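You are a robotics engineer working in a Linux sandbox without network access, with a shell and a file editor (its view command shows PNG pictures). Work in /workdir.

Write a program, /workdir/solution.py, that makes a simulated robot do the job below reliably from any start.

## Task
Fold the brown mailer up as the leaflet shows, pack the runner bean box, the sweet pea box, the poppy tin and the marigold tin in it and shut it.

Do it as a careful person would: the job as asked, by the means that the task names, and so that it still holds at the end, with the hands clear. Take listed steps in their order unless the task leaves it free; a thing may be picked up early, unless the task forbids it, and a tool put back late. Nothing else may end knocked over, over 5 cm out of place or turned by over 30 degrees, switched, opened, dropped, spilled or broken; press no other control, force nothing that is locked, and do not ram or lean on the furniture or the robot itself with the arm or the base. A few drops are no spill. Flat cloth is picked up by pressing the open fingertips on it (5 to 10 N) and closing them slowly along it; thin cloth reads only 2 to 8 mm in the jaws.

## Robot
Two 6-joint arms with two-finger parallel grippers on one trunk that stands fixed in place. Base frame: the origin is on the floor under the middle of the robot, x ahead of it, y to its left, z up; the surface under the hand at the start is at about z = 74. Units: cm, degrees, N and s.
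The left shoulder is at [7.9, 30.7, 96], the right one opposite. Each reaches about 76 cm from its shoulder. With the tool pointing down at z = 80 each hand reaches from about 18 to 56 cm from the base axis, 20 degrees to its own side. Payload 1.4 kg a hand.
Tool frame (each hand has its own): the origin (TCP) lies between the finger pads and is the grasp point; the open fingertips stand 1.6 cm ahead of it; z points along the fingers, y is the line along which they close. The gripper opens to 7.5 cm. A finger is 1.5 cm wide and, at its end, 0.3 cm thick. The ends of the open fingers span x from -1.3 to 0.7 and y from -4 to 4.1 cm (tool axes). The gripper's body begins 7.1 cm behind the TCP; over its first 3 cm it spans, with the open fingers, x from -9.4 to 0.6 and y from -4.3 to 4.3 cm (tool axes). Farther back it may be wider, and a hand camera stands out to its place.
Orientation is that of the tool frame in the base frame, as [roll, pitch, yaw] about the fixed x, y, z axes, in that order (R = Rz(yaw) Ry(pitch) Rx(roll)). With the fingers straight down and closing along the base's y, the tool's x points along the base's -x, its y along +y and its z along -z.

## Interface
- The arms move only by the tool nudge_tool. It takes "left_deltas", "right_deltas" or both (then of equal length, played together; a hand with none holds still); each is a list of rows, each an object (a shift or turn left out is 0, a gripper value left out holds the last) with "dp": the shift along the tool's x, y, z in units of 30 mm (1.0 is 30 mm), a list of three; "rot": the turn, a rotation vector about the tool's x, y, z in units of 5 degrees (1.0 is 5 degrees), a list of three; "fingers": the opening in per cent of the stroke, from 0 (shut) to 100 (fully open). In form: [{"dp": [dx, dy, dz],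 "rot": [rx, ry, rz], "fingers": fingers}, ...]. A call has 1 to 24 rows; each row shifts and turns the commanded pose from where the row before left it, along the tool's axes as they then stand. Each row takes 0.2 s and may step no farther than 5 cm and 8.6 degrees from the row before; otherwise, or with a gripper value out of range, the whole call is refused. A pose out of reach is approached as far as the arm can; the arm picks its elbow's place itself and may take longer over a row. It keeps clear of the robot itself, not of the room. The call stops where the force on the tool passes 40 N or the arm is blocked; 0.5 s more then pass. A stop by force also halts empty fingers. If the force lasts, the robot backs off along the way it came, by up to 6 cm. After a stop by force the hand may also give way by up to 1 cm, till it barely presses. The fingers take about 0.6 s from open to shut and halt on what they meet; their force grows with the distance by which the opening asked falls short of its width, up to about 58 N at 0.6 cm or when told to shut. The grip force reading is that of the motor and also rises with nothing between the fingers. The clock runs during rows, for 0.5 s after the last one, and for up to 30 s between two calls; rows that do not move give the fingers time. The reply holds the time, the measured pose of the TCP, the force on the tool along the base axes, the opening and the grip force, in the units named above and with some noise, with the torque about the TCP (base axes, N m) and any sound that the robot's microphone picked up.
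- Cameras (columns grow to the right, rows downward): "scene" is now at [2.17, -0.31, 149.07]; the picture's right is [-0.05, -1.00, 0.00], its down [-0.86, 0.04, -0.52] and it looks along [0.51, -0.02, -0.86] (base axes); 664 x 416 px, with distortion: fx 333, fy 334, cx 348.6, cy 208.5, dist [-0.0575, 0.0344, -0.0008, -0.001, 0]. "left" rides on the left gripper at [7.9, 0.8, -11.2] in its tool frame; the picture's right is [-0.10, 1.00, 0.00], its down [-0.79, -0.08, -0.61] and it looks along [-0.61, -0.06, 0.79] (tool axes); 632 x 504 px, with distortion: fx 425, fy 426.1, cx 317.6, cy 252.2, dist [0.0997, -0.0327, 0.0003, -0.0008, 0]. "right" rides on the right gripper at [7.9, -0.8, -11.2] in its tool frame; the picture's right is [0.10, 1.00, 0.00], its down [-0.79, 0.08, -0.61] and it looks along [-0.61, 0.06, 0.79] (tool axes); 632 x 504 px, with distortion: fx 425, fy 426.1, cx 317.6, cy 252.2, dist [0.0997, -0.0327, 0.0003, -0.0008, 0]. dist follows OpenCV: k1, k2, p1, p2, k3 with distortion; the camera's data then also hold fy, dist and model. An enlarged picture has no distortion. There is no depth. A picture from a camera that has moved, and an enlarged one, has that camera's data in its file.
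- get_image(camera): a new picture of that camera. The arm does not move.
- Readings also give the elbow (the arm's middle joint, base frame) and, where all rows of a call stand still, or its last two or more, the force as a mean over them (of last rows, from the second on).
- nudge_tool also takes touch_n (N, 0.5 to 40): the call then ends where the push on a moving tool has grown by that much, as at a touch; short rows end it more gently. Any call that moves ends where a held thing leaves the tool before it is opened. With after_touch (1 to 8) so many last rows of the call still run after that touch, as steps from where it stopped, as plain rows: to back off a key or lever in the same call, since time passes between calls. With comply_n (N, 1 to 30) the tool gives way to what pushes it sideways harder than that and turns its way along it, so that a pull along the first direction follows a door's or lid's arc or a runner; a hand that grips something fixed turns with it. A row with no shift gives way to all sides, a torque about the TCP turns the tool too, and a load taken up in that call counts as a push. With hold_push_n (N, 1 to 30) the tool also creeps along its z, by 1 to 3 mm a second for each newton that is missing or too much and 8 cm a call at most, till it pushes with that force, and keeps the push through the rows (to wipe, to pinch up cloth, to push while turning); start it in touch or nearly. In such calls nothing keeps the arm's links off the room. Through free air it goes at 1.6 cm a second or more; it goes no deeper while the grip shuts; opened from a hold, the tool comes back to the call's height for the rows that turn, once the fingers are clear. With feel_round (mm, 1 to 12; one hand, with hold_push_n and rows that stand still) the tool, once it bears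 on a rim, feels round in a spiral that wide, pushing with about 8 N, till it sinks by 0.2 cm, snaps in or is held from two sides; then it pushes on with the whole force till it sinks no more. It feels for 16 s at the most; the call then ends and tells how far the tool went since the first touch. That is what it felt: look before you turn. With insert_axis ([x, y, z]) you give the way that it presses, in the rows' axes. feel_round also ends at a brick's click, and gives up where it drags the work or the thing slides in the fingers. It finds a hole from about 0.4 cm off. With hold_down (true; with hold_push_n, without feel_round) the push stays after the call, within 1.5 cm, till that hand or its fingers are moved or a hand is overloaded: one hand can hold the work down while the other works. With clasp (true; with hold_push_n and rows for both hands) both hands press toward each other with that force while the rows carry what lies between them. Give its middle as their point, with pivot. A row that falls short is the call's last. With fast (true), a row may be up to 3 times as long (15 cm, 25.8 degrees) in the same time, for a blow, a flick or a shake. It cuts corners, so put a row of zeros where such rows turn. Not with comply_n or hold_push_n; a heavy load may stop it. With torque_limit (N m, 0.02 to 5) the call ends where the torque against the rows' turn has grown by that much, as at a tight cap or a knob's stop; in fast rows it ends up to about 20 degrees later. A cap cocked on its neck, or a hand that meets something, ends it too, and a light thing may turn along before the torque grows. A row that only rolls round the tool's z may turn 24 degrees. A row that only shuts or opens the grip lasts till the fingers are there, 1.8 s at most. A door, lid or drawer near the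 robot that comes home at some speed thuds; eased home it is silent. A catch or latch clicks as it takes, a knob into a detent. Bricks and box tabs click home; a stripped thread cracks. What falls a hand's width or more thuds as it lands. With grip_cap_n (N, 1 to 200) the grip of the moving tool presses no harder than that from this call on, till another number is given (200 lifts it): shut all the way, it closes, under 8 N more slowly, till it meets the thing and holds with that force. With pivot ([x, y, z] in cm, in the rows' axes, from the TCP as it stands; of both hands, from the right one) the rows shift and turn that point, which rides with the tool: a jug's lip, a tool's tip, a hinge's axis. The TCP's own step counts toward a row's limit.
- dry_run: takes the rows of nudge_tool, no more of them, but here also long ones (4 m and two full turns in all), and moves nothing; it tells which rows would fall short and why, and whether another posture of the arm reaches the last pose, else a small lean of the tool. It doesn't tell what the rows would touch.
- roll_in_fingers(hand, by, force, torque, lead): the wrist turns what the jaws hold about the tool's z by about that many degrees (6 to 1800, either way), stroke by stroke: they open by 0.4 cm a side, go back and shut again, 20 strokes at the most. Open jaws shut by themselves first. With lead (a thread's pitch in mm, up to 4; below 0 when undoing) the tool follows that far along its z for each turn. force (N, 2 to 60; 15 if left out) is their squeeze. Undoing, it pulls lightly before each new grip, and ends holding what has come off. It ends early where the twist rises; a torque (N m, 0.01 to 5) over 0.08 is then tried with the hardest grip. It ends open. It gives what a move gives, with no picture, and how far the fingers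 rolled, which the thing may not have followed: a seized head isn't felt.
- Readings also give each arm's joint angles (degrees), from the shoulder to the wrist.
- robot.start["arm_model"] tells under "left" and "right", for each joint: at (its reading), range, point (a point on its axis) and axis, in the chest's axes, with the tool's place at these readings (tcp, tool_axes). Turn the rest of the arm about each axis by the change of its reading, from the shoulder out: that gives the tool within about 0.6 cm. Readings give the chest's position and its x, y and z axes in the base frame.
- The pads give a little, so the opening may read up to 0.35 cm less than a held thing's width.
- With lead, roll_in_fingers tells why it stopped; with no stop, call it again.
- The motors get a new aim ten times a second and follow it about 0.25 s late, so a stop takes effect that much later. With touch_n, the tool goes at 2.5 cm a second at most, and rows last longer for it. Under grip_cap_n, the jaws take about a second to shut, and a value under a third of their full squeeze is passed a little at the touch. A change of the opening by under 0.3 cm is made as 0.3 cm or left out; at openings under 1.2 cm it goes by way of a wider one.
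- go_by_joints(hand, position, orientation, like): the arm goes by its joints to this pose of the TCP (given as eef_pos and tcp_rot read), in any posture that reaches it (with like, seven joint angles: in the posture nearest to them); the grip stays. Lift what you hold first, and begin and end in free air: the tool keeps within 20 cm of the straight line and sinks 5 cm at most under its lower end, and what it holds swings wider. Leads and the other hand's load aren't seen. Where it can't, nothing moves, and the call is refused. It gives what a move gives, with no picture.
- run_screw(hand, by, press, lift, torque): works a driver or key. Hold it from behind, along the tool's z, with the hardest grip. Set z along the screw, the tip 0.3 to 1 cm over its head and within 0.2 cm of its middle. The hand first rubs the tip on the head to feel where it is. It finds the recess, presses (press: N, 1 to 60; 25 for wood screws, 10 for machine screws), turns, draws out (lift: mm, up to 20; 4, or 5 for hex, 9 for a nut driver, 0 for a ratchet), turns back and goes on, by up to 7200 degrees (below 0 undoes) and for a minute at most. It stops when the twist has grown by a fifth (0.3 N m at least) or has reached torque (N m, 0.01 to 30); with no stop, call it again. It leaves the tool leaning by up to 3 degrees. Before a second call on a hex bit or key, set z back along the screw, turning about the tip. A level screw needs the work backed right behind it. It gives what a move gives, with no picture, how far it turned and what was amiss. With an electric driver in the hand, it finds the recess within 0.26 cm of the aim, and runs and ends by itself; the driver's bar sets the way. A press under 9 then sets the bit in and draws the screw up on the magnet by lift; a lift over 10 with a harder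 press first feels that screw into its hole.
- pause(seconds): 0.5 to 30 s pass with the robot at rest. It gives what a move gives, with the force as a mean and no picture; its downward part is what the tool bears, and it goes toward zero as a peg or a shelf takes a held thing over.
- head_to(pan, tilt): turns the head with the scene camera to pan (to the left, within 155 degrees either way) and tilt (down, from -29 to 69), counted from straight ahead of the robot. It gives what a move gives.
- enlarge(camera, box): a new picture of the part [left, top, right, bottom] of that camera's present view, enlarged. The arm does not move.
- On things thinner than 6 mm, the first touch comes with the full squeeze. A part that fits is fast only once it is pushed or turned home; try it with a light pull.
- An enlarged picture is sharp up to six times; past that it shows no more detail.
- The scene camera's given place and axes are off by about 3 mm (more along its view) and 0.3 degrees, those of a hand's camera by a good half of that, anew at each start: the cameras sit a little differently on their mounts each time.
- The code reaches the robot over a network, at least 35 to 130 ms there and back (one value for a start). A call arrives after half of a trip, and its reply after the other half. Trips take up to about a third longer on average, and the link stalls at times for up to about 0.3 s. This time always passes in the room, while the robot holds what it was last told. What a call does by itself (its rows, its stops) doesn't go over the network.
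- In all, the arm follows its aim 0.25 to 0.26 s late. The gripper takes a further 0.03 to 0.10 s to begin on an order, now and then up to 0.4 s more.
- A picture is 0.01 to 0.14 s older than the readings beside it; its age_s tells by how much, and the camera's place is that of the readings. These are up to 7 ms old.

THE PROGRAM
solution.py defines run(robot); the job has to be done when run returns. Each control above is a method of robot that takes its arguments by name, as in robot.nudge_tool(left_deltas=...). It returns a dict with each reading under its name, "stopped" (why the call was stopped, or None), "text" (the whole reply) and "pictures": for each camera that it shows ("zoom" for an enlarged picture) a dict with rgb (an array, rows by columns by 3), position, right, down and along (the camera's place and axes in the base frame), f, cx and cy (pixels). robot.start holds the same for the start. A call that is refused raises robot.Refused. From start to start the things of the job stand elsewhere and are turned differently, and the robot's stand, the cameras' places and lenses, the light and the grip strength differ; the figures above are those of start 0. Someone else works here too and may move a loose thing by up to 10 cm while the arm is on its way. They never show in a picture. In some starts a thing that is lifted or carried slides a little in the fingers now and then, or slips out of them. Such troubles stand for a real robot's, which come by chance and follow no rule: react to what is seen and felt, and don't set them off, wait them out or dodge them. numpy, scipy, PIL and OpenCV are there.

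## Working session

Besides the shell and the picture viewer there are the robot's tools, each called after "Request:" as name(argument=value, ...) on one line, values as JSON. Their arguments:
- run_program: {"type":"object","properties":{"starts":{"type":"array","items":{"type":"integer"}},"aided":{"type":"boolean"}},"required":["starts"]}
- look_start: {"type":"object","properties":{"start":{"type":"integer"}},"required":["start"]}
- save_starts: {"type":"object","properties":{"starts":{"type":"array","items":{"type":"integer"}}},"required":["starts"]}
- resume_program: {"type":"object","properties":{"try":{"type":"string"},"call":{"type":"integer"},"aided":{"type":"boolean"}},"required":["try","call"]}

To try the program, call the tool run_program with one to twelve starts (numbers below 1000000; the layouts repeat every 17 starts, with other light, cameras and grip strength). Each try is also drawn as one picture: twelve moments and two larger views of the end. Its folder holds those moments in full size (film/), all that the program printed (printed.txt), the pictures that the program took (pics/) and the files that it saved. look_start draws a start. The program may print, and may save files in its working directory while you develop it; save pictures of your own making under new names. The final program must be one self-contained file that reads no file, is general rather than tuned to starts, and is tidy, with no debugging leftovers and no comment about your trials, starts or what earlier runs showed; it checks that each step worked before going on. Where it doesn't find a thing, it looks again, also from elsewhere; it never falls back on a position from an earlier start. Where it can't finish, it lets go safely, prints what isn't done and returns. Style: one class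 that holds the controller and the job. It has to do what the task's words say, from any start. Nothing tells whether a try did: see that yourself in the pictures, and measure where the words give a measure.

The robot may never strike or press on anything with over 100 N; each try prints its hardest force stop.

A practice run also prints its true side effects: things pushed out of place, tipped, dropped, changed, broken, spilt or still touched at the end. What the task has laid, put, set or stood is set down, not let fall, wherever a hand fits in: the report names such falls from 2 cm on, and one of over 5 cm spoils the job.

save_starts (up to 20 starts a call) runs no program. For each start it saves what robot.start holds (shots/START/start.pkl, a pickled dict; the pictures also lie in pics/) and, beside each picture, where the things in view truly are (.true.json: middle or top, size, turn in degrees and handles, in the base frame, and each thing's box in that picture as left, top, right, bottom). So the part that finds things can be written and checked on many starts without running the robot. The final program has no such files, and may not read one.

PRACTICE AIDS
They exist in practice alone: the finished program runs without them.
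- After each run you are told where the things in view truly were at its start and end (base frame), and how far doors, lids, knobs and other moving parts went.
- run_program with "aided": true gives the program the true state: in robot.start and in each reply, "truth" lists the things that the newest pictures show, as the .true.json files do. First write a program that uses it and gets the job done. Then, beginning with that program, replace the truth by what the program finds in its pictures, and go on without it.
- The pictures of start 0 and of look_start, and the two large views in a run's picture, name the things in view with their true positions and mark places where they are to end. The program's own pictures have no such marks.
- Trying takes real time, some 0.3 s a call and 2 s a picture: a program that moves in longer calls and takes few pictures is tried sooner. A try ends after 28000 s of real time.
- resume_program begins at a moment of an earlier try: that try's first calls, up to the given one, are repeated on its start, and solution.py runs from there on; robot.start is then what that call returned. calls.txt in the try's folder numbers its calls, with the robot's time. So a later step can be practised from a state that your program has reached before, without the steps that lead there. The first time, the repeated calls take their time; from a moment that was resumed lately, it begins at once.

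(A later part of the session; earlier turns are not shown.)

View /workdir/pics/leaf.png

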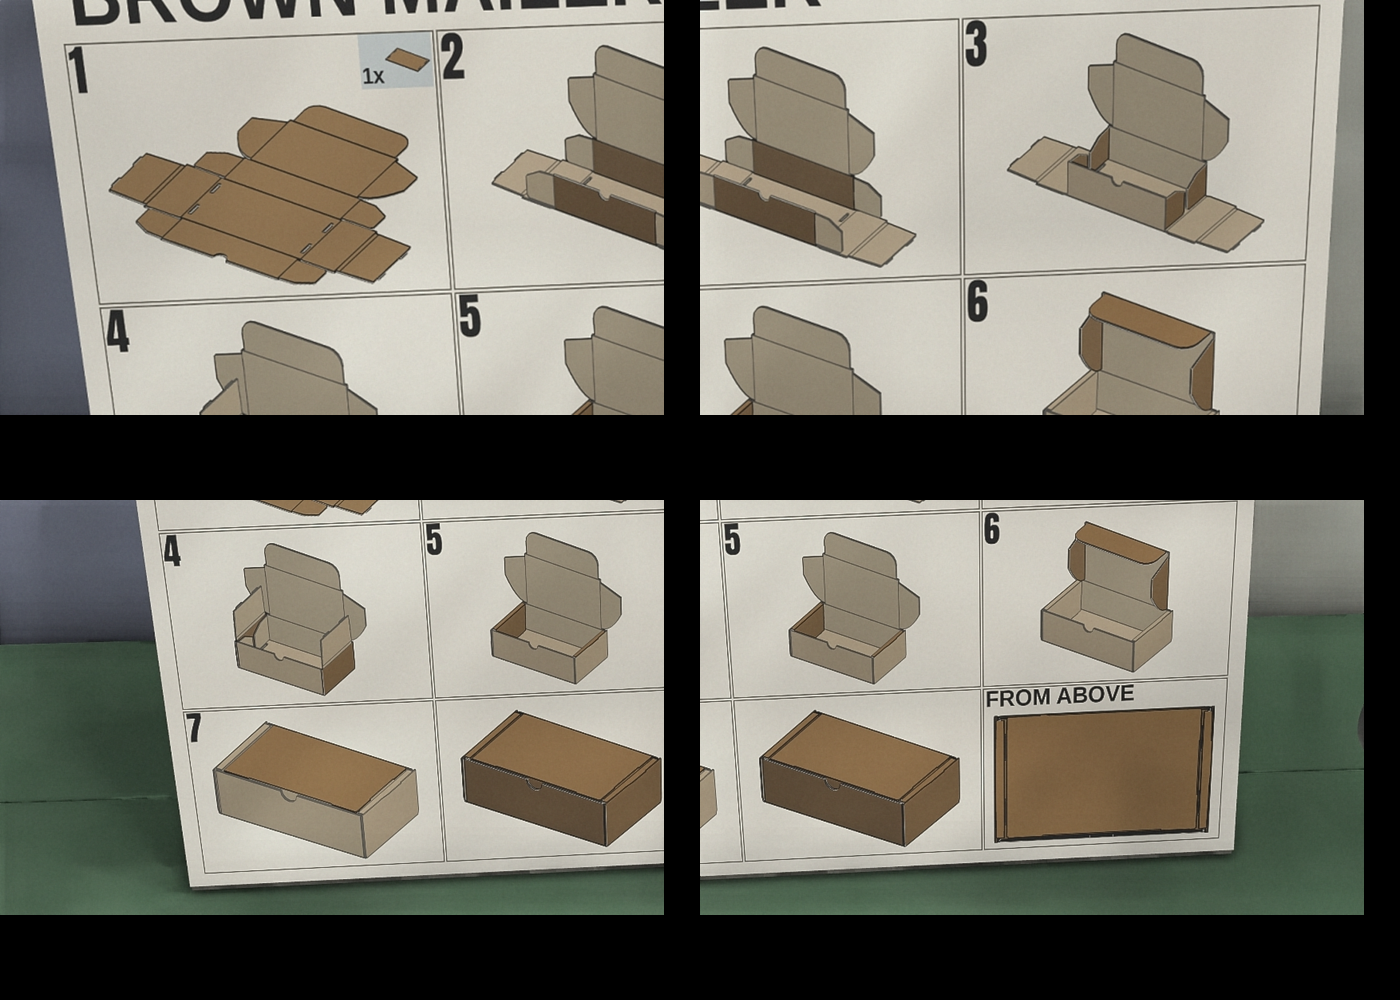

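View /workdir/runs/002_start0/film.png

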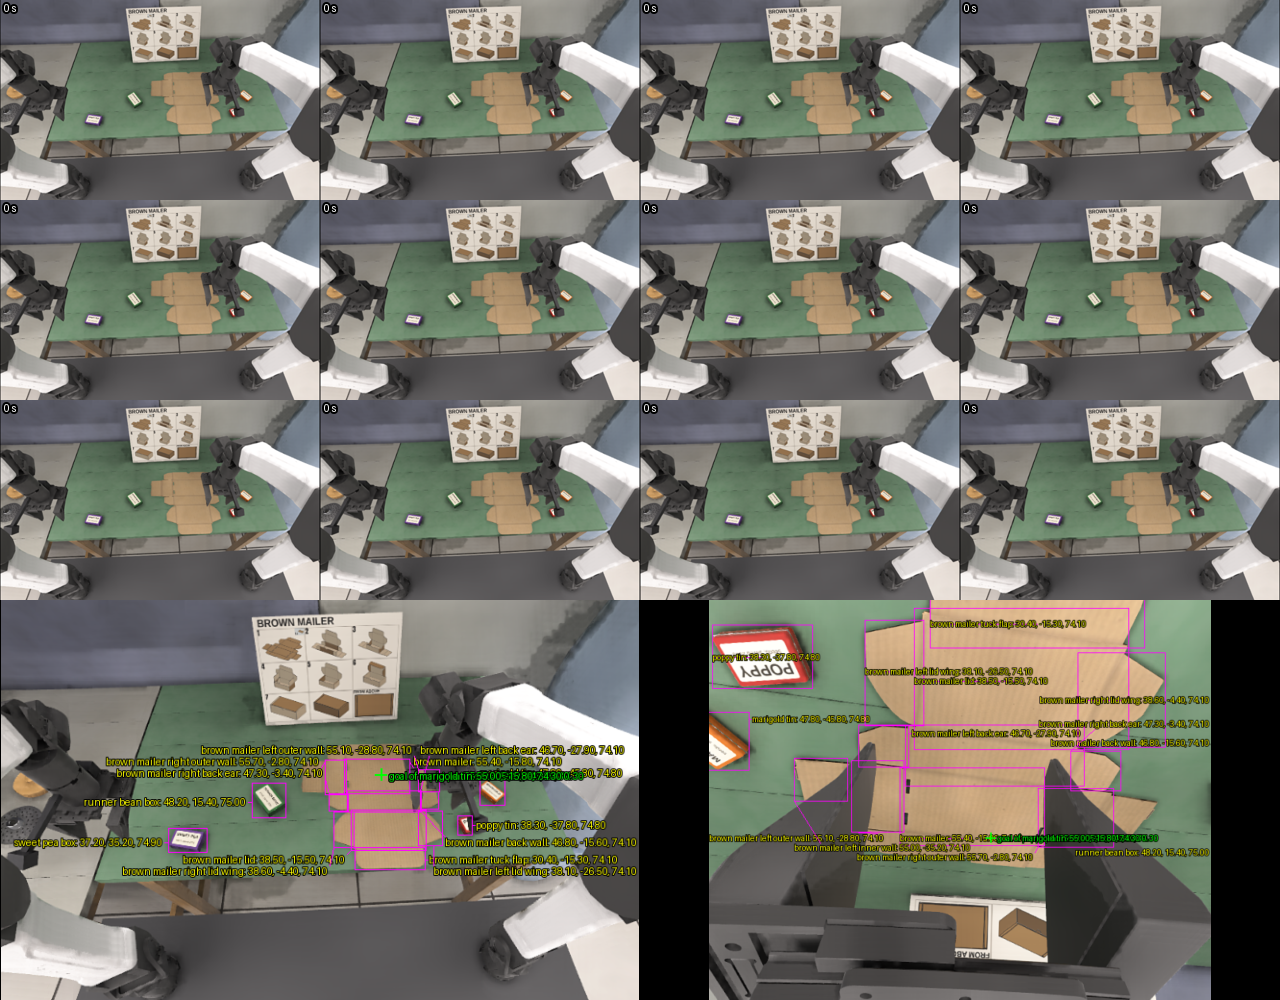

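View /workdir/runs/002_start0/pics/006_zoom.png

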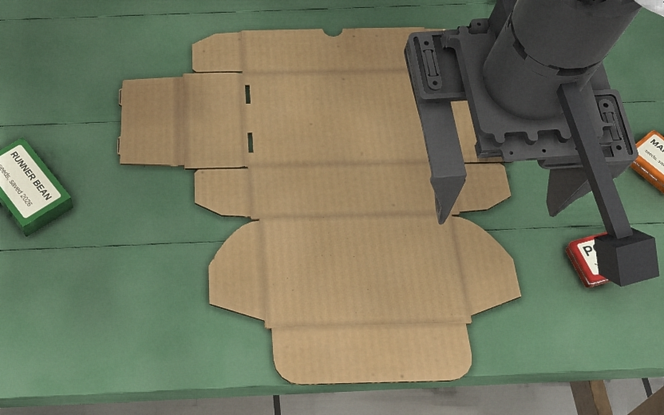

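```bash
cd /workdir; python3 -c "
from PIL import Image
import json,pickle
W=Image.new('RGB',(664*3,416*3))
for k in range(2):
  W=Image.new('RGB',(664*3,416*3))
  for i in range(9):
    s=k*9+i
    if s>16: break
    d=pickle.load(open(f'shots/{s}/start.pkl','rb'))
    W.paste(Image.fromarray(d['pictures']['scene']['rgb']),(664*(i%3),416*(i//3)))
  W.save(f'pics/all{k}.png')
for s in range(17):
    d=pickle.load(open(f'shots/{s}/start.pkl','rb'))
    th={}
    for c in ('scene','left','right'):
        for t in json.load(open(f'shots/{s}/pics/000_{c}.true.json'))['things']: th[t['name']]=t
    print(s,d['left_eef_pos'],d['right_eef_pos'],d['head pan, tilt'],d['chest position'])
    for n,t in th.items():
        if 'size' in t: print('   ',n,t.get('centre',t.get('top')),t['size'],t['yaw'])
"
```

```text
0 [29.3, 41.28, 95.02] [32.6, -21.86, 95.55] [-2.7, 59.0] [-0.0, 0.0, 96.0]
    brown mailer [55.4, -15.8, 74.1] [20.1, 11.3, 0.3] 89.0
    runner bean box [48.2, 15.4, 75.0] [8.5, 5.2, 2.0] -145.0
    brown mailer inside [55.0, -15.8, 74.3] [15.7, 8.6] 89.0
    sweet pea box [37.2, 35.2, 74.9] [7.5, 4.8, 1.8] -101.0
    poppy tin [38.3, -37.8, 74.8] [6.2, 4.2, 1.7] -77.0
    marigold tin [47.8, -45.8, 74.8] [6.2, 4.2, 1.7] -144.0
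1 [28.58, 17.33, 101.62] [36.56, -46.72, 95.16] [19.3, 57.9] [-0.03, 0.02, 95.99]
    brown mailer [47.0, 2.0, 74.1] [20.1, 11.3, 0.3] 14.0
    runner bean box [57.6, 47.5, 75.0] [8.5, 5.2, 2.0] 133.0
    brown mailer inside [46.9, 2.4, 74.3] [15.7, 8.6] 14.0
    sweet pea box [44.0, 52.1, 74.9] [7.5, 4.8, 1.8] -102.0
    poppy tin [45.6, -21.2, 74.8] [6.2, 4.2, 1.7] 118.0
    marigold tin [64.3, -13.4, 74.8] [6.2, 4.2, 1.7] -31.0
2 [29.03, 42.01, 95.01] [34.0, -20.14, 95.14] [-3.6, 68.8] [0.0, -0.01, 96.0]
    brown mailer [32.7, -10.1, 74.1] [20.1, 11.3, 0.3] -87.0
    runner bean box [51.4, 31.8, 75.0] [8.5, 5.2, 2.0] -116.0
    brown mailer inside [33.1, -10.1, 74.3] [15.7, 8.6] -87.0
    sweet pea box [47.2, 10.4, 74.9] [7.5, 4.8, 1.8] 110.0
    poppy tin [40.0, -43.3, 74.8] [6.2, 4.2, 1.7] 119.0
    marigold tin [48.1, -28.1, 74.8] [6.2, 4.2, 1.7] 106.0
3 [30.93, 13.08, 98.62] [29.88, -14.13, 100.68] [-3.1, 65.6] [-0.0, -0.02, 95.99]
    brown mailer [42.8, -4.8, 74.1] [20.1, 11.3, 0.3] 15.0
    runner bean box [44.5, 31.6, 75.0] [8.5, 5.2, 2.0] -125.0
    brown mailer inside [42.7, -4.4, 74.3] [15.7, 8.6] 15.0
    sweet pea box [24.1, 35.1, 74.9] [7.5, 4.8, 1.8] -125.0
    poppy tin [36.2, -25.3, 74.8] [6.2, 4.2, 1.7] 72.0
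    marigold tin [29.0, -36.9, 74.8] [6.2, 4.2, 1.7] 46.0
4 [36.05, 30.51, 95.25] [27.15, -3.95, 95.26] [8.5, 53.1] [0.0, 0.01, 96.0]
    brown mailer [41.8, 10.0, 74.1] [20.1, 11.3, 0.3] -134.0
    runner bean box [48.0, 46.3, 75.0] [8.5, 5.2, 2.0] -160.0
    brown mailer inside [42.1, 9.7, 74.3] [15.7, 8.6] -134.0
    sweet pea box [28.2, 48.2, 74.9] [7.5, 4.8, 1.8] -8.0
    poppy tin [57.1, -27.7, 74.8] [6.2, 4.2, 1.7] -115.0
    marigold tin [37.2, -20.2, 74.8] [6.2, 4.2, 1.7] -13.0
5 [34.91, 30.35, 95.21] [37.12, -45.99, 94.96] [16.3, 54.3] [-0.01, 0.0, 96.0]
    brown mailer [44.4, 10.1, 74.1] [20.1, 11.3, 0.3] -32.0
    runner bean box [50.3, 44.9, 75.0] [8.5, 5.2, 2.0] 175.0
    brown mailer inside [44.6, 10.5, 74.3] [15.7, 8.6] -32.0
    sweet pea box [34.1, 42.3, 74.9] [7.5, 4.8, 1.8] -149.0
    poppy tin [52.3, -28.1, 74.8] [6.2, 4.2, 1.7] 91.0
    marigold tin [51.0, -16.0, 74.8] [6.2, 4.2, 1.7] 45.0
6 [30.57, 13.77, 97.45] [24.94, -47.96, 98.74] [-6.5, 59.1] [0.01, -0.0, 95.98]
    brown mailer [46.3, -3.5, 74.1] [20.1, 11.3, 0.3] -104.0
    runner bean box [61.3, 25.4, 75.0] [8.5, 5.2, 2.0] -72.0
    brown mailer inside [46.7, -3.6, 74.3] [15.7, 8.6] -104.0
    sweet pea box [38.4, 27.0, 74.9] [7.5, 4.8, 1.8] -17.0
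    poppy tin [58.5, -40.3, 74.8] [6.2, 4.2, 1.7] -125.0
    marigold tin [50.7, -28.8, 74.8] [6.2, 4.2, 1.7] -82.0
7 [26.57, 6.04, 100.38] [31.47, -23.99, 98.13] [-12.4, 60.7] [0.0, 0.02, 96.0]
    brown mailer [46.2, -4.8, 74.1] [20.1, 11.3, 0.3] -161.0
    runner bean box [40.8, 14.5, 75.0] [8.5, 5.2, 2.0] 20.0
    brown mailer inside [46.3, -5.2, 74.3] [15.7, 8.6] -161.0
    sweet pea box [44.5, 27.7, 74.9] [7.5, 4.8, 1.8] 178.0
    poppy tin [39.0, -46.4, 74.8] [6.2, 4.2, 1.7] 137.0
    marigold tin [35.0, -33.7, 74.8] [6.2, 4.2, 1.7] -121.0
8 [26.05, 7.92, 100.99] [28.61, -57.05, 95.37] [2.5, 55.6] [0.01, 0.0, 95.98]
    brown mailer [39.4, -6.9, 74.1] [20.1, 11.3, 0.3] -82.0
    runner bean box [50.6, 17.7, 75.0] [8.5, 5.2, 2.0] -42.0
    brown mailer inside [39.8, -6.8, 74.3] [15.7, 8.6] -82.0
    sweet pea box [30.8, 37.5, 74.9] [7.5, 4.8, 1.8] 104.0
    poppy tin [44.0, -43.9, 74.8] [6.2, 4.2, 1.7] 118.0
    marigold tin [60.8, -43.6, 74.8] [6.2, 4.2, 1.7] -31.0
9 [32.84, 52.31, 95.22] [36.18, -15.88, 95.14] [-8.2, 60.6] [0.01, -0.01, 96.01]
    brown mailer [31.3, -0.2, 74.1] [20.1, 11.3, 0.3] -99.0
    runner bean box [32.8, 36.5, 75.0] [8.5, 5.2, 2.0] 43.0
    brown mailer inside [31.7, -0.3, 74.3] [15.7, 8.6] -99.0
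    sweet pea box [48.8, 18.0, 74.9] [7.5, 4.8, 1.8] -130.0
    poppy tin [40.0, -32.6, 74.8] [6.2, 4.2, 1.7] -169.0
    marigold tin [39.7, -22.1, 74.8] [6.2, 4.2, 1.7] -69.0
10 [32.52, 22.36, 99.2] [26.82, -6.44, 101.13] [3.5, 59.6] [-0.02, 0.01, 95.99]
    brown mailer [45.4, 3.2, 74.1] [20.1, 11.3, 0.3] 100.0
    runner bean box [41.2, 34.9, 75.0] [8.5, 5.2, 2.0] 108.0
    brown mailer inside [45.0, 3.1, 74.3] [15.7, 8.6] 100.0
    sweet pea box [55.4, 42.5, 74.9] [7.5, 4.8, 1.8] -108.0
    poppy tin [33.5, -25.6, 74.8] [6.2, 4.2, 1.7] -87.0
    marigold tin [54.7, -25.0, 74.8] [6.2, 4.2, 1.7] 164.0
11 [26.71, 5.5, 95.31] [26.16, -58.58, 95.34] [-16.6, 56.4] [-0.01, 0.0, 96.01]
    brown mailer [55.2, -15.1, 74.1] [20.1, 11.3, 0.3] 109.0
    brown mailer inside [54.8, -15.3, 74.3] [15.7, 8.6] 109.0
    sweet pea box [40.6, 11.4, 74.9] [7.5, 4.8, 1.8] 163.0
    poppy tin [64.3, -47.7, 74.8] [6.2, 4.2, 1.7] 128.0
    marigold tin [50.9, -40.0, 74.8] [6.2, 4.2, 1.7] -94.0
12 [38.26, 20.26, 95.22] [31.87, -9.82, 97.6] [-0.2, 59.4] [-0.0, 0.01, 96.01]
    brown mailer [40.6, 2.8, 74.1] [20.1, 11.3, 0.3] -98.0
    runner bean box [59.9, 25.6, 75.0] [8.5, 5.2, 2.0] 107.0
    brown mailer inside [41.0, 2.8, 74.3] [15.7, 8.6] -98.0
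    sweet pea box [39.5, 33.7, 74.9] [7.5, 4.8, 1.8] 64.0
    poppy tin [44.2, -25.5, 74.8] [6.2, 4.2, 1.7] -159.0
    marigold tin [57.8, -24.0, 74.8] [6.2, 4.2, 1.7] -19.0
13 [29.31, 26.39, 100.32] [26.76, -5.35, 95.18] [5.5, 66.6] [0.0, 0.0, 95.99]
    brown mailer [27.0, 11.5, 74.1] [20.1, 11.3, 0.3] -123.0
    runner bean box [42.6, 44.3, 75.0] [8.5, 5.2, 2.0] -136.0
    brown mailer inside [27.3, 11.3, 74.3] [15.7, 8.6] -123.0
    sweet pea box [31.2, 42.4, 74.9] [7.5, 4.8, 1.8] -174.0
    poppy tin [41.3, -24.1, 74.8] [6.2, 4.2, 1.7] -62.0
    marigold tin [23.2, -31.4, 74.8] [6.2, 4.2, 1.7] -159.0
14 [30.42, 38.77, 99.49] [33.63, -27.07, 95.27] [-11.8, 61.1] [0.0, -0.0, 96.01]
    brown mailer [41.6, -19.6, 74.1] [20.1, 11.3, 0.3] 13.0
    runner bean box [59.2, 8.7, 75.0] [8.5, 5.2, 2.0] -46.0
    brown mailer inside [41.5, -19.2, 74.3] [15.7, 8.6] 13.0
    sweet pea box [47.4, 26.3, 74.9] [7.5, 4.8, 1.8] 68.0
    poppy tin [43.5, -49.5, 74.8] [6.2, 4.2, 1.7] 111.0
    marigold tin [37.0, -38.8, 74.8] [6.2, 4.2, 1.7] -14.0
15 [34.6, 37.49, 95.22] [27.04, -3.4, 95.29] [23.6, 66.5] [-0.02, -0.01, 96.0]
    brown mailer [40.2, 15.1, 74.1] [20.1, 11.3, 0.3] 88.0
    runner bean box [34.6, 54.4, 75.0] [8.5, 5.2, 2.0] -53.0
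    brown mailer inside [39.8, 15.2, 74.3] [15.7, 8.6] 88.0
    sweet pea box [27.8, 43.8, 74.9] [7.5, 4.8, 1.8] 92.0
    poppy tin [30.3, -23.5, 74.8] [6.2, 4.2, 1.7] -115.0
    marigold tin [57.7, -15.3, 74.8] [6.2, 4.2, 1.7] 98.0
16 [28.06, 57.29, 95.37] [31.98, -9.21, 97.31] [-2.3, 66.2] [0.01, 0.02, 95.97]
    brown mailer [41.5, 8.9, 74.1] [20.1, 11.3, 0.3] 59.0
    runner bean box [64.0, 35.4, 75.0] [8.5, 5.2, 2.0] 46.0
    brown mailer inside [41.1, 9.1, 74.3] [15.7, 8.6] 59.0
    sweet pea box [45.1, 36.9, 74.9] [7.5, 4.8, 1.8] -119.0
    poppy tin [53.7, -19.9, 74.8] [6.2, 4.2, 1.7] -43.0
    marigold tin [32.1, -18.4, 74.8] [6.2, 4.2, 1.7] 1.0
```

View /workdir/pics/all0.png

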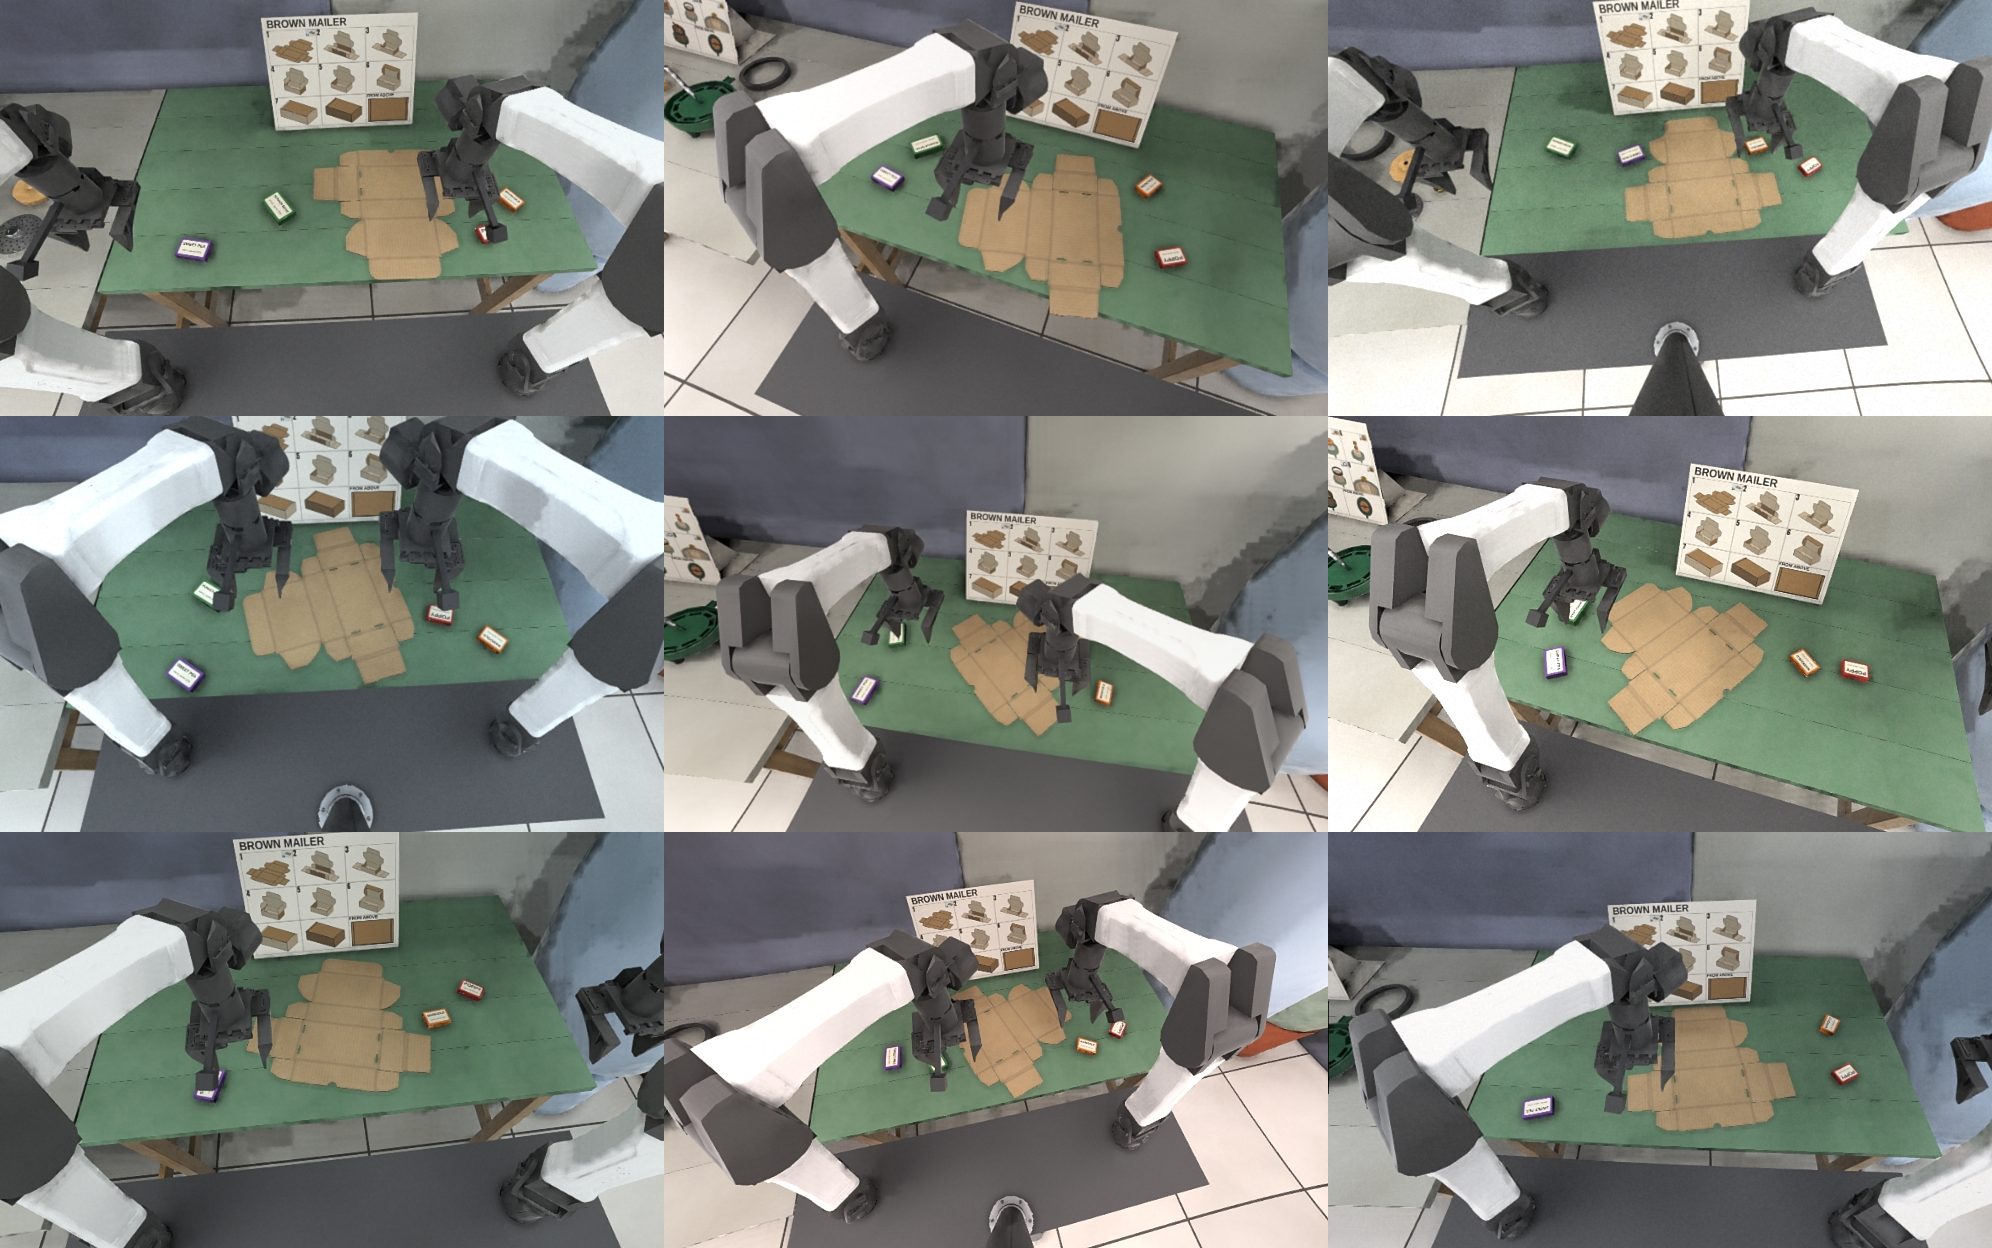

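View /workdir/pics/all1.png

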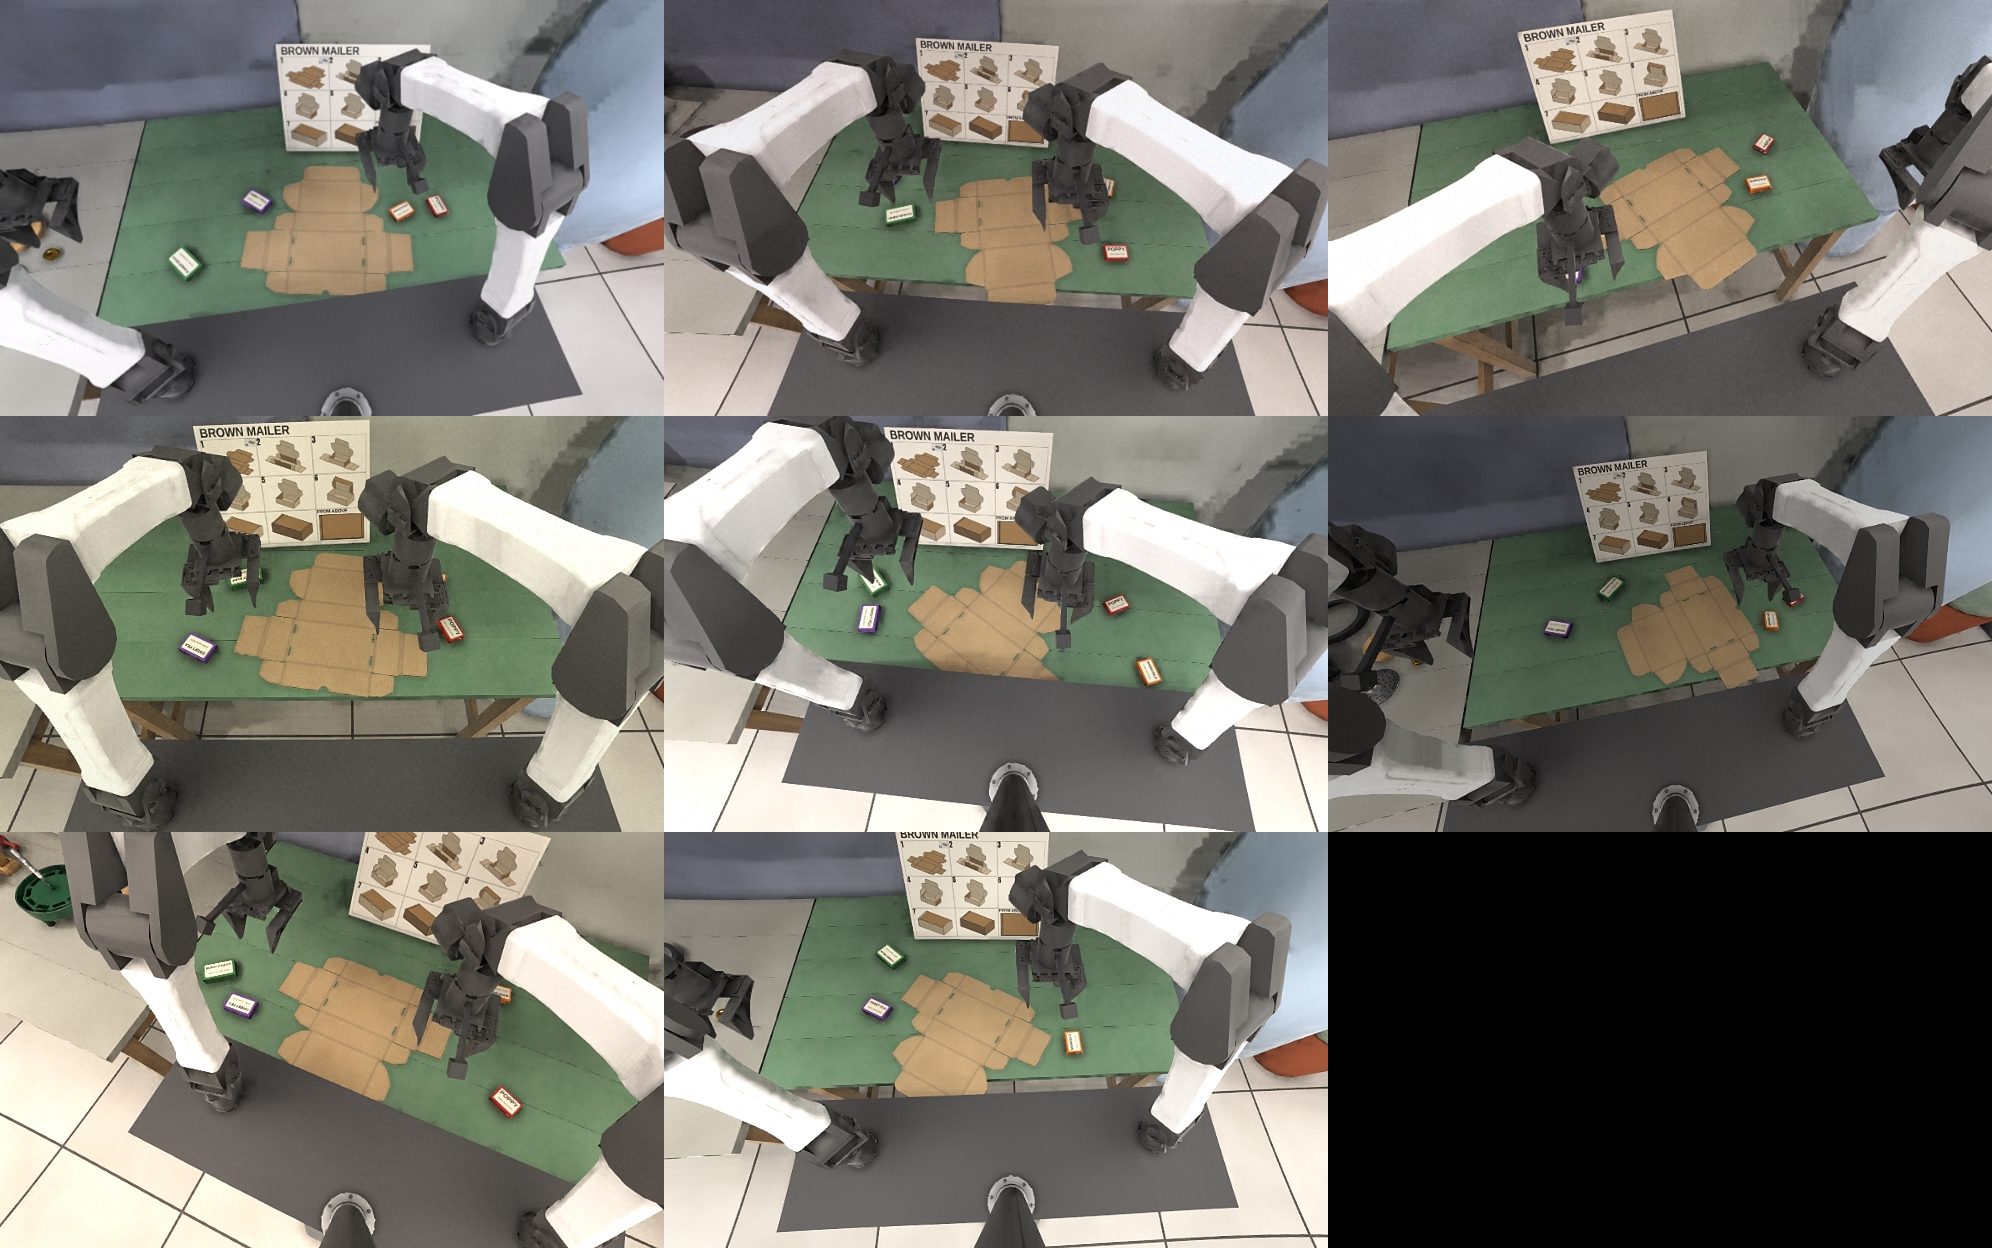

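```bash
cd /workdir; cat > geo.py <<'EOF'
import json,pickle,numpy as np
from collections import defaultdict
acc=defaultdict(lambda:defaultdict(list))
for s in range(17):
    th={}
    for c in ('scene','left','right'):
        for t in json.load(open(f'shots/{s}/pics/000_{c}.true.json'))['things']: th[t['name']]=t
    m=th['brown mailer']; a=np.radians(m['yaw'])
    # refine yaw using pivots
    R=np.array([[np.cos(a),-np.sin(a),0],[np.sin(a),np.cos(a),0],[0,0,1]]); c=np.array(m['centre']); c[2]=74
    for n,t in th.items():
        if 'pivot' in t:
            acc[n]['centre'].append(R.T@(np.array(t['centre'])-c))
            acc[n]['pivot'].append(R.T@(np.array(t['pivot'])-c))
            acc[n]['axis'].append(R.T@(np.array(t['axis'])))
            acc[n]['so'].append(t['shut_open']); acc[n]['now'].append([t['now']])
            if 'handles' in t: acc[n]['h'].append(R.T@(np.array(t['handles'][0])-c))
for n,d in sorted(acc.items()):
    print(n,len(d['centre']),{k:np.round(np.mean(v,0),2).tolist() for k,v in d.items()})
EOF
python3 geo.py; pip list 2>/dev/null | head -60
```

```text
brown mailer back wall 14 {'centre': [0.03, 8.57, 0.1], 'pivot': [0.03, 5.67, 0.1], 'axis': [1.0, -0.0, 0.0], 'so': [90.0, 0.0], 'now': [0.0]}
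brown mailer front wall 10 {'centre': [-0.01, -8.49, 0.1], 'pivot': [-0.02, -5.64, 0.1], 'axis': [-1.0, 0.0, 0.0], 'so': [90.0, 0.0], 'now': [0.0]}
brown mailer left back ear 12 {'centre': [-12.24, 8.45, 0.1], 'pivot': [-9.74, 8.66, 0.1], 'axis': [0.0, 1.0, 0.0], 'so': [90.0, 0.0], 'now': [0.0], 'h': [-14.19, 8.07, 0.1]}
brown mailer left front ear 10 {'centre': [-12.25, -8.37, 0.1], 'pivot': [-9.79, -8.6, 0.1], 'axis': [0.0, 1.0, 0.0], 'so': [90.0, 0.0], 'now': [0.0], 'h': [-14.21, -7.98, 0.1]}
brown mailer left inner wall 10 {'centre': [-19.43, 0.06, 0.1], 'pivot': [-16.56, 0.04, 0.1], 'axis': [0.0, 1.0, 0.0], 'so': [90.0, 0.0], 'now': [0.0], 'h': [-21.49, 0.06, 0.1]}
brown mailer left lid wing 10 {'centre': [-11.03, 17.08, 0.1], 'pivot': [-8.91, 16.82, 0.1], 'axis': [0.0, 1.0, 0.0], 'so': [90.0, 0.0], 'now': [0.0], 'h': [-13.01, 18.25, 0.1]}
brown mailer left outer wall 13 {'centre': [-13.0, 0.03, 0.1], 'pivot': [-10.08, 0.02, 0.1], 'axis': [0.0, 1.0, 0.0], 'so': [90.0, 0.0], 'now': [0.0]}
brown mailer left wall top 11 {'centre': [-16.25, 0.03, 0.1], 'pivot': [-15.9, 0.04, 0.1], 'axis': [0.0, 1.0, 0.0], 'so': [90.0, 0.0], 'now': [0.0]}
brown mailer lid 11 {'centre': [0.04, 16.95, 0.1], 'pivot': [0.02, 11.46, 0.1], 'axis': [1.0, -0.0, 0.0], 'so': [90.0, 0.0], 'now': [0.0]}
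brown mailer right back ear 9 {'centre': [12.25, 8.4, 0.1], 'pivot': [9.76, 8.62, 0.1], 'axis': [-0.0, -1.0, 0.0], 'so': [90.0, 0.0], 'now': [0.0], 'h': [14.21, 8.02, 0.1]}
brown mailer right front ear 9 {'centre': [12.21, -8.44, 0.1], 'pivot': [9.71, -8.62, 0.1], 'axis': [-0.0, -1.0, 0.0], 'so': [90.0, 0.0], 'now': [0.0], 'h': [14.17, -8.05, 0.1]}
brown mailer right inner wall 11 {'centre': [19.42, -0.02, 0.1], 'pivot': [16.57, 0.0, 0.1], 'axis': [-0.0, -1.0, 0.0], 'so': [90.0, 0.0], 'now': [0.0], 'h': [21.49, -0.05, 0.1]}
brown mailer right lid wing 12 {'centre': [11.1, 17.03, 0.1], 'pivot': [8.98, 16.77, 0.1], 'axis': [-0.0, -1.0, 0.0], 'so': [90.0, 0.0], 'now': [0.0], 'h': [13.08, 18.2, 0.1]}
brown mailer right outer wall 12 {'centre': [13.0, -0.03, 0.1], 'pivot': [10.09, -0.02, 0.1], 'axis': [-0.0, -1.0, 0.0], 'so': [90.0, 0.0], 'now': [0.0]}
brown mailer right wall top 9 {'centre': [16.25, -0.01, 0.1], 'pivot': [15.9, -0.02, 0.1], 'axis': [-0.0, -1.0, 0.0], 'so': [90.0, 0.0], 'now': [0.0]}
brown mailer tuck flap 8 {'centre': [0.14, 24.99, 0.1], 'pivot': [0.12, 22.44, 0.1], 'axis': [1.0, -0.01, 0.0], 'so': [90.0, 0.0], 'now': [0.0], 'h': [0.14, 26.75, 0.1]}
```

```bash
cd /workdir; cat > solution.py <<'EOF'
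import numpy as np, time, os
def run(robot):
    print(os.getcwd(), os.listdir('.'))
    def show(r,t0):
        print(round(time.time()-t0,2), {k:v for k,v in r.items() if k.startswith('right') or k in('time','stopped')}, list(r.get('pictures',{})), 'truth' in r and len(r['truth']))
    for rows in ([{"dp":[0,0,0]}],[{"dp":[0,0,0]}],[{"dp":[0,0,1]}]*3,[{"dp":[0,0,0]}],[{"dp":[0,0,-1]}]*3,[{"dp":[0,1,0]}]*3,[{"dp":[0,-1,0]}]*3,[{"dp":[-1,0,0]}]*4,[{"dp":[1,0,0]}]*4,[{"dp":[0.03,0,0]}],[{"dp":[0.03,0,0]}],[{"dp":[0.03,0,0]}],[{"dp":[0.03,0,0]}],[{"dp":[0.03,0,0]}],[{"dp":[0.03,0,0]}],[{"fingers":0}]):
        t0=time.time(); r=robot.nudge_tool(right_deltas=rows); print(rows[0],len(rows)); show(r,t0)
    print(r['text']); print(r.keys())
    t0=time.time(); r=robot.dry_run(right_deltas=[{"dp":[-20,0,0]}]); print(r)
    t0=time.time(); r=robot.get_image(camera='right'); show(r,t0); print(r['text']); print({a:b for a,b in r['pictures']['right'].items() if a!='rgb'})
    t0=time.time(); r=robot.pause(seconds=0.5); show(r,t0); print(r['text'])
    t0=time.time(); r=robot.head_to(pan=0,tilt=65); show(r,t0); print(r['text'])
    t0=time.time(); r=robot.enlarge(camera='right',box=[200,100,450,300]); show(r,t0); print(r['text'])
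    print([a for a in dir(robot) if not a.startswith('_')])
EOF
```

```text
(no output)
```

Request:
run_program(starts=[2], aided=true)

```text
start 2: the program ran to its end; ended at 19 s after 21 calls; force stops 0; side effects: none; picture: runs/003_start2/film.png
truly, at the start (base frame, cm): brown mailer middle [32.7, -10.1, 74.1], turned -87.0 degrees; runner bean box middle [51.4, 31.8, 75.0], turned -116.0 degrees; brown mailer inside top [33.1, -10.1, 74.3], turned -87.0 degrees; sweet pea box middle [47.2, 10.4, 74.9], turned 110.0 degrees; poppy tin middle [40.0, -43.3, 74.8], turned 119.0 degrees; marigold tin middle [48.1, -28.1, 74.8], turned 106.0 degrees; brown mailer right outer wall middle [33.4, -23.1, 74.1], turned to -0.0 degrees (shut 90.0, open 0.0); brown mailer right wall top middle [33.5, -26.3, 74.1], turned to 0.0 degrees (shut 90.0, open 0.0); brown mailer right back ear middle [41.7, -21.9, 74.1], turned to 0.0 degrees (shut 90.0, open 0.0); brown mailer right inner wall middle [33.7, -29.5, 74.1], turned to 0.0 degrees (shut 90.0, open 0.0); brown mailer right front ear middle [24.9, -22.8, 74.1], turned to -0.0 degrees (shut 90.0, open 0.0); brown mailer back wall middle [41.2, -9.7, 74.1], turned to -0.0 degrees (shut 90.0, open 0.0); brown mailer front wall middle [24.2, -10.6, 74.1], turned to 0.0 degrees (shut 90.0, open 0.0); brown mailer right lid wing middle [50.3, -20.3, 74.1], turned to 0.0 degrees (shut 90.0, open 0.0); brown mailer lid middle [49.6, -9.2, 74.1], turned to -0.0 degrees (shut 90.0, open 0.0); brown mailer left outer wall middle [32.0, 2.9, 74.1], turned to -0.0 degrees (shut 90.0, open 0.0)
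truly, at the end (base frame, cm): brown mailer middle [32.7, -10.1, 74.1], turned -87.0 degrees; runner bean box middle [51.4, 31.8, 75.0], turned -116.0 degrees; brown mailer inside top [33.1, -10.1, 74.3], turned -87.0 degrees; sweet pea box middle [47.2, 10.4, 74.9], turned 110.0 degrees; poppy tin middle [40.0, -43.3, 74.8], turned 119.0 degrees; marigold tin middle [48.1, -28.1, 74.8], turned 106.0 degrees; brown mailer right outer wall middle [33.4, -23.1, 74.1], turned to -0.0 degrees (shut 90.0, open 0.0); brown mailer right wall top middle [33.5, -26.3, 74.1], turned to 0.0 degrees (shut 90.0, open 0.0); brown mailer right back ear middle [41.7, -21.9, 74.1], turned to 0.0 degrees (shut 90.0, open 0.0); brown mailer right front ear middle [24.9, -22.8, 74.1], turned to -0.0 degrees (shut 90.0, open 0.0); brown mailer right inner wall middle [33.7, -29.5, 74.1], turned to 0.0 degrees (shut 90.0, open 0.0); brown mailer back wall middle [41.2, -9.7, 74.1], turned to -0.0 degrees (shut 90.0, open 0.0); brown mailer front wall middle [24.2, -10.6, 74.1], turned to 0.0 degrees (shut 90.0, open 0.0); brown mailer right lid wing middle [50.3, -20.3, 74.1], turned to 0.0 degrees (shut 90.0, open 0.0); brown mailer lid middle [49.6, -9.2, 74.1], turned to -0.0 degrees (shut 90.0, open 0.0); brown mailer left outer wall middle [32.0, 2.9, 74.1], turned to -0.0 degrees (shut 90.0, open 0.0)
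truly, parts that move: brown mailer right outer wall turns from 90 (shut) to 0 (open) degrees: -0 at the start, -0 to -0 on the way, -0 at the end; brown mailer right wall top turns from 90 (shut) to 0 (open) degrees: 0 at the start, 0 to 0 on the way, 0 at the end; brown mailer right back ear turns from 90 (shut) to 0 (open) degrees: 0 at the start, 0 to 0 on the way, 0 at the end; brown mailer right inner wall turns from 90 (shut) to 0 (open) degrees: 0 at the start, 0 to 0 on the way, 0 at the end; brown mailer right front ear turns from 90 (shut) to 0 (open) degrees: -0 at the start, -0 to -0 on the way, -0 at the end; brown mailer back wall turns from 90 (shut) to 0 (open) degrees: -0 at the start, -0 to -0 on the way, -0 at the end; brown mailer front wall turns from 90 (shut) to 0 (open) degrees: 0 at the start, 0 to 0 on the way, 0 at the end; brown mailer right lid wing turns from 90 (shut) to 0 (open) degrees: 0 at the start, 0 to 0 on the way, 0 at the end
2]), 'f': 425.0, 'cx': 317.6, 'cy': 252.2, 'fy': 426.1, 'dist': array([ 0.0997, -0.0327,  0.0003, -0.0008,  0.    ]), 'model': 'radial', 'age_s': 0.125}
0.94 {'stopped': None, 'time': 17.7, 'right_eef_pos': [33.45, -20.22, 95.03], 'right_tcp_rot': [179.5, -0.1, -179.9], 'right_ft_force': [1.1, 1.3, -0.1], 'right_mean force': [0.87, 0.56, 0.25], 'right_moment': [0.01, 0.04, -0.01], 'right_finger_gap': 0.0, 'right_gripper_force': 41.8, 'right_joint angles': [16.9, 13.6, 0.0, 96.1, 70.3, 89.5, 16.8], 'right_elbow': [13.89, -27.59, 121.71]} [] 16
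time: 17.7
left_eef_pos: [29.03, 42.01, 95.02]
left_tcp_rot: [179.4, -0.6, -179.9]
left_ft_force: [-0.2, -0.2, 0.4]
left_mean force: [0.0, 0.08, -0.14]
left_moment: [0.01, -0.01, -0.05]
left_finger_gap: 7.49
left_gripper_force: 0.0
left_joint angles: [-23.2, 6.7, 0.0, 104.4, 69.2, 90.8, -23.1]
left_elbow: [10.71, 32.0, 122.19]
right_eef_pos: [33.45, -20.22, 95.03]
right_tcp_rot: [179.5, -0.1, -179.9]
right_ft_force: [1.1, 1.3, -0.1]
right_mean force: [0.87, 0.56, 0.25]
right_moment: [0.01, 0.04, -0.01]
right_finger_gap: 0.0
right_gripper_force: 41.8
right_joint angles: [16.9, 13.6, 0.0, 96.1, 70.3, 89.5, 16.8]
right_elbow: [13.89, -27.59, 121.71]
chest position: [0.0, -0.01, 96.0]
chest axes: [[1.0, 0.0, 0.0], [0.0, 1.0, 0.0], [0.0, 0.0, 1.0]]
head pan, tilt: [-3.6, 68.8]
1.21 {'stopped': None, 'time': 18.9, 'right_eef_pos': [33.45, -20.22, 95.03], 'right_tcp_rot': [179.5, -0.1, -179.9], 'right_ft_force': [2.0, -0.4, 0.2], 'right_moment': [0.05, -0.01, -0.02], 'right_finger_gap': 0.0, 'right_gripper_force': 42.0, 'right_joint angles': [16.9, 13.6, 0.0, 96.1, 70.3, 89.5, 16.8], 'right_elbow': [13.89, -27.59, 121.71]} [] 16
time: 18.9
left_eef_pos: [29.03, 42.01, 95.02]
left_tcp_rot: [179.4, -0.6, -179.9]
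left_ft_force: [0.6, -0.1, 0.5]
left_moment: [-0.02, -0.01, 0.06]
left_finger_gap: 7.49
left_gripper_force: 0.1
left_joint angles: [-23.2, 6.7, 0.0, 104.4, 69.2, 90.8, -23.1]
left_elbow: [10.71, 32.0, 122.19]
right_eef_pos: [33.45, -20.22, 95.03]
right_tcp_rot: [179.5, -0.1, -179.9]
right_ft_force: [2.0, -0.4, 0.2]
right_moment: [0.05, -0.01, -0.02]
right_finger_gap: 0.0
right_gripper_force: 42.0
right_joint angles: [16.9, 13.6, 0.0, 96.1, 70.3, 89.5, 16.8]
right_elbow: [13.89, -27.59, 121.71]
chest position: [0.0, -0.01, 96.0]
chest axes: [[1.0, 0.0, 0.0], [0.0, 1.0, 0.0], [0.0, 0.0, 1.0]]
head pan, tilt: [0.0, 65.0]
0.62 {'stopped': None} ['zoom'] 16
2.55 times; it has an f, cx and cy of its own
['Refused', 'start']
```

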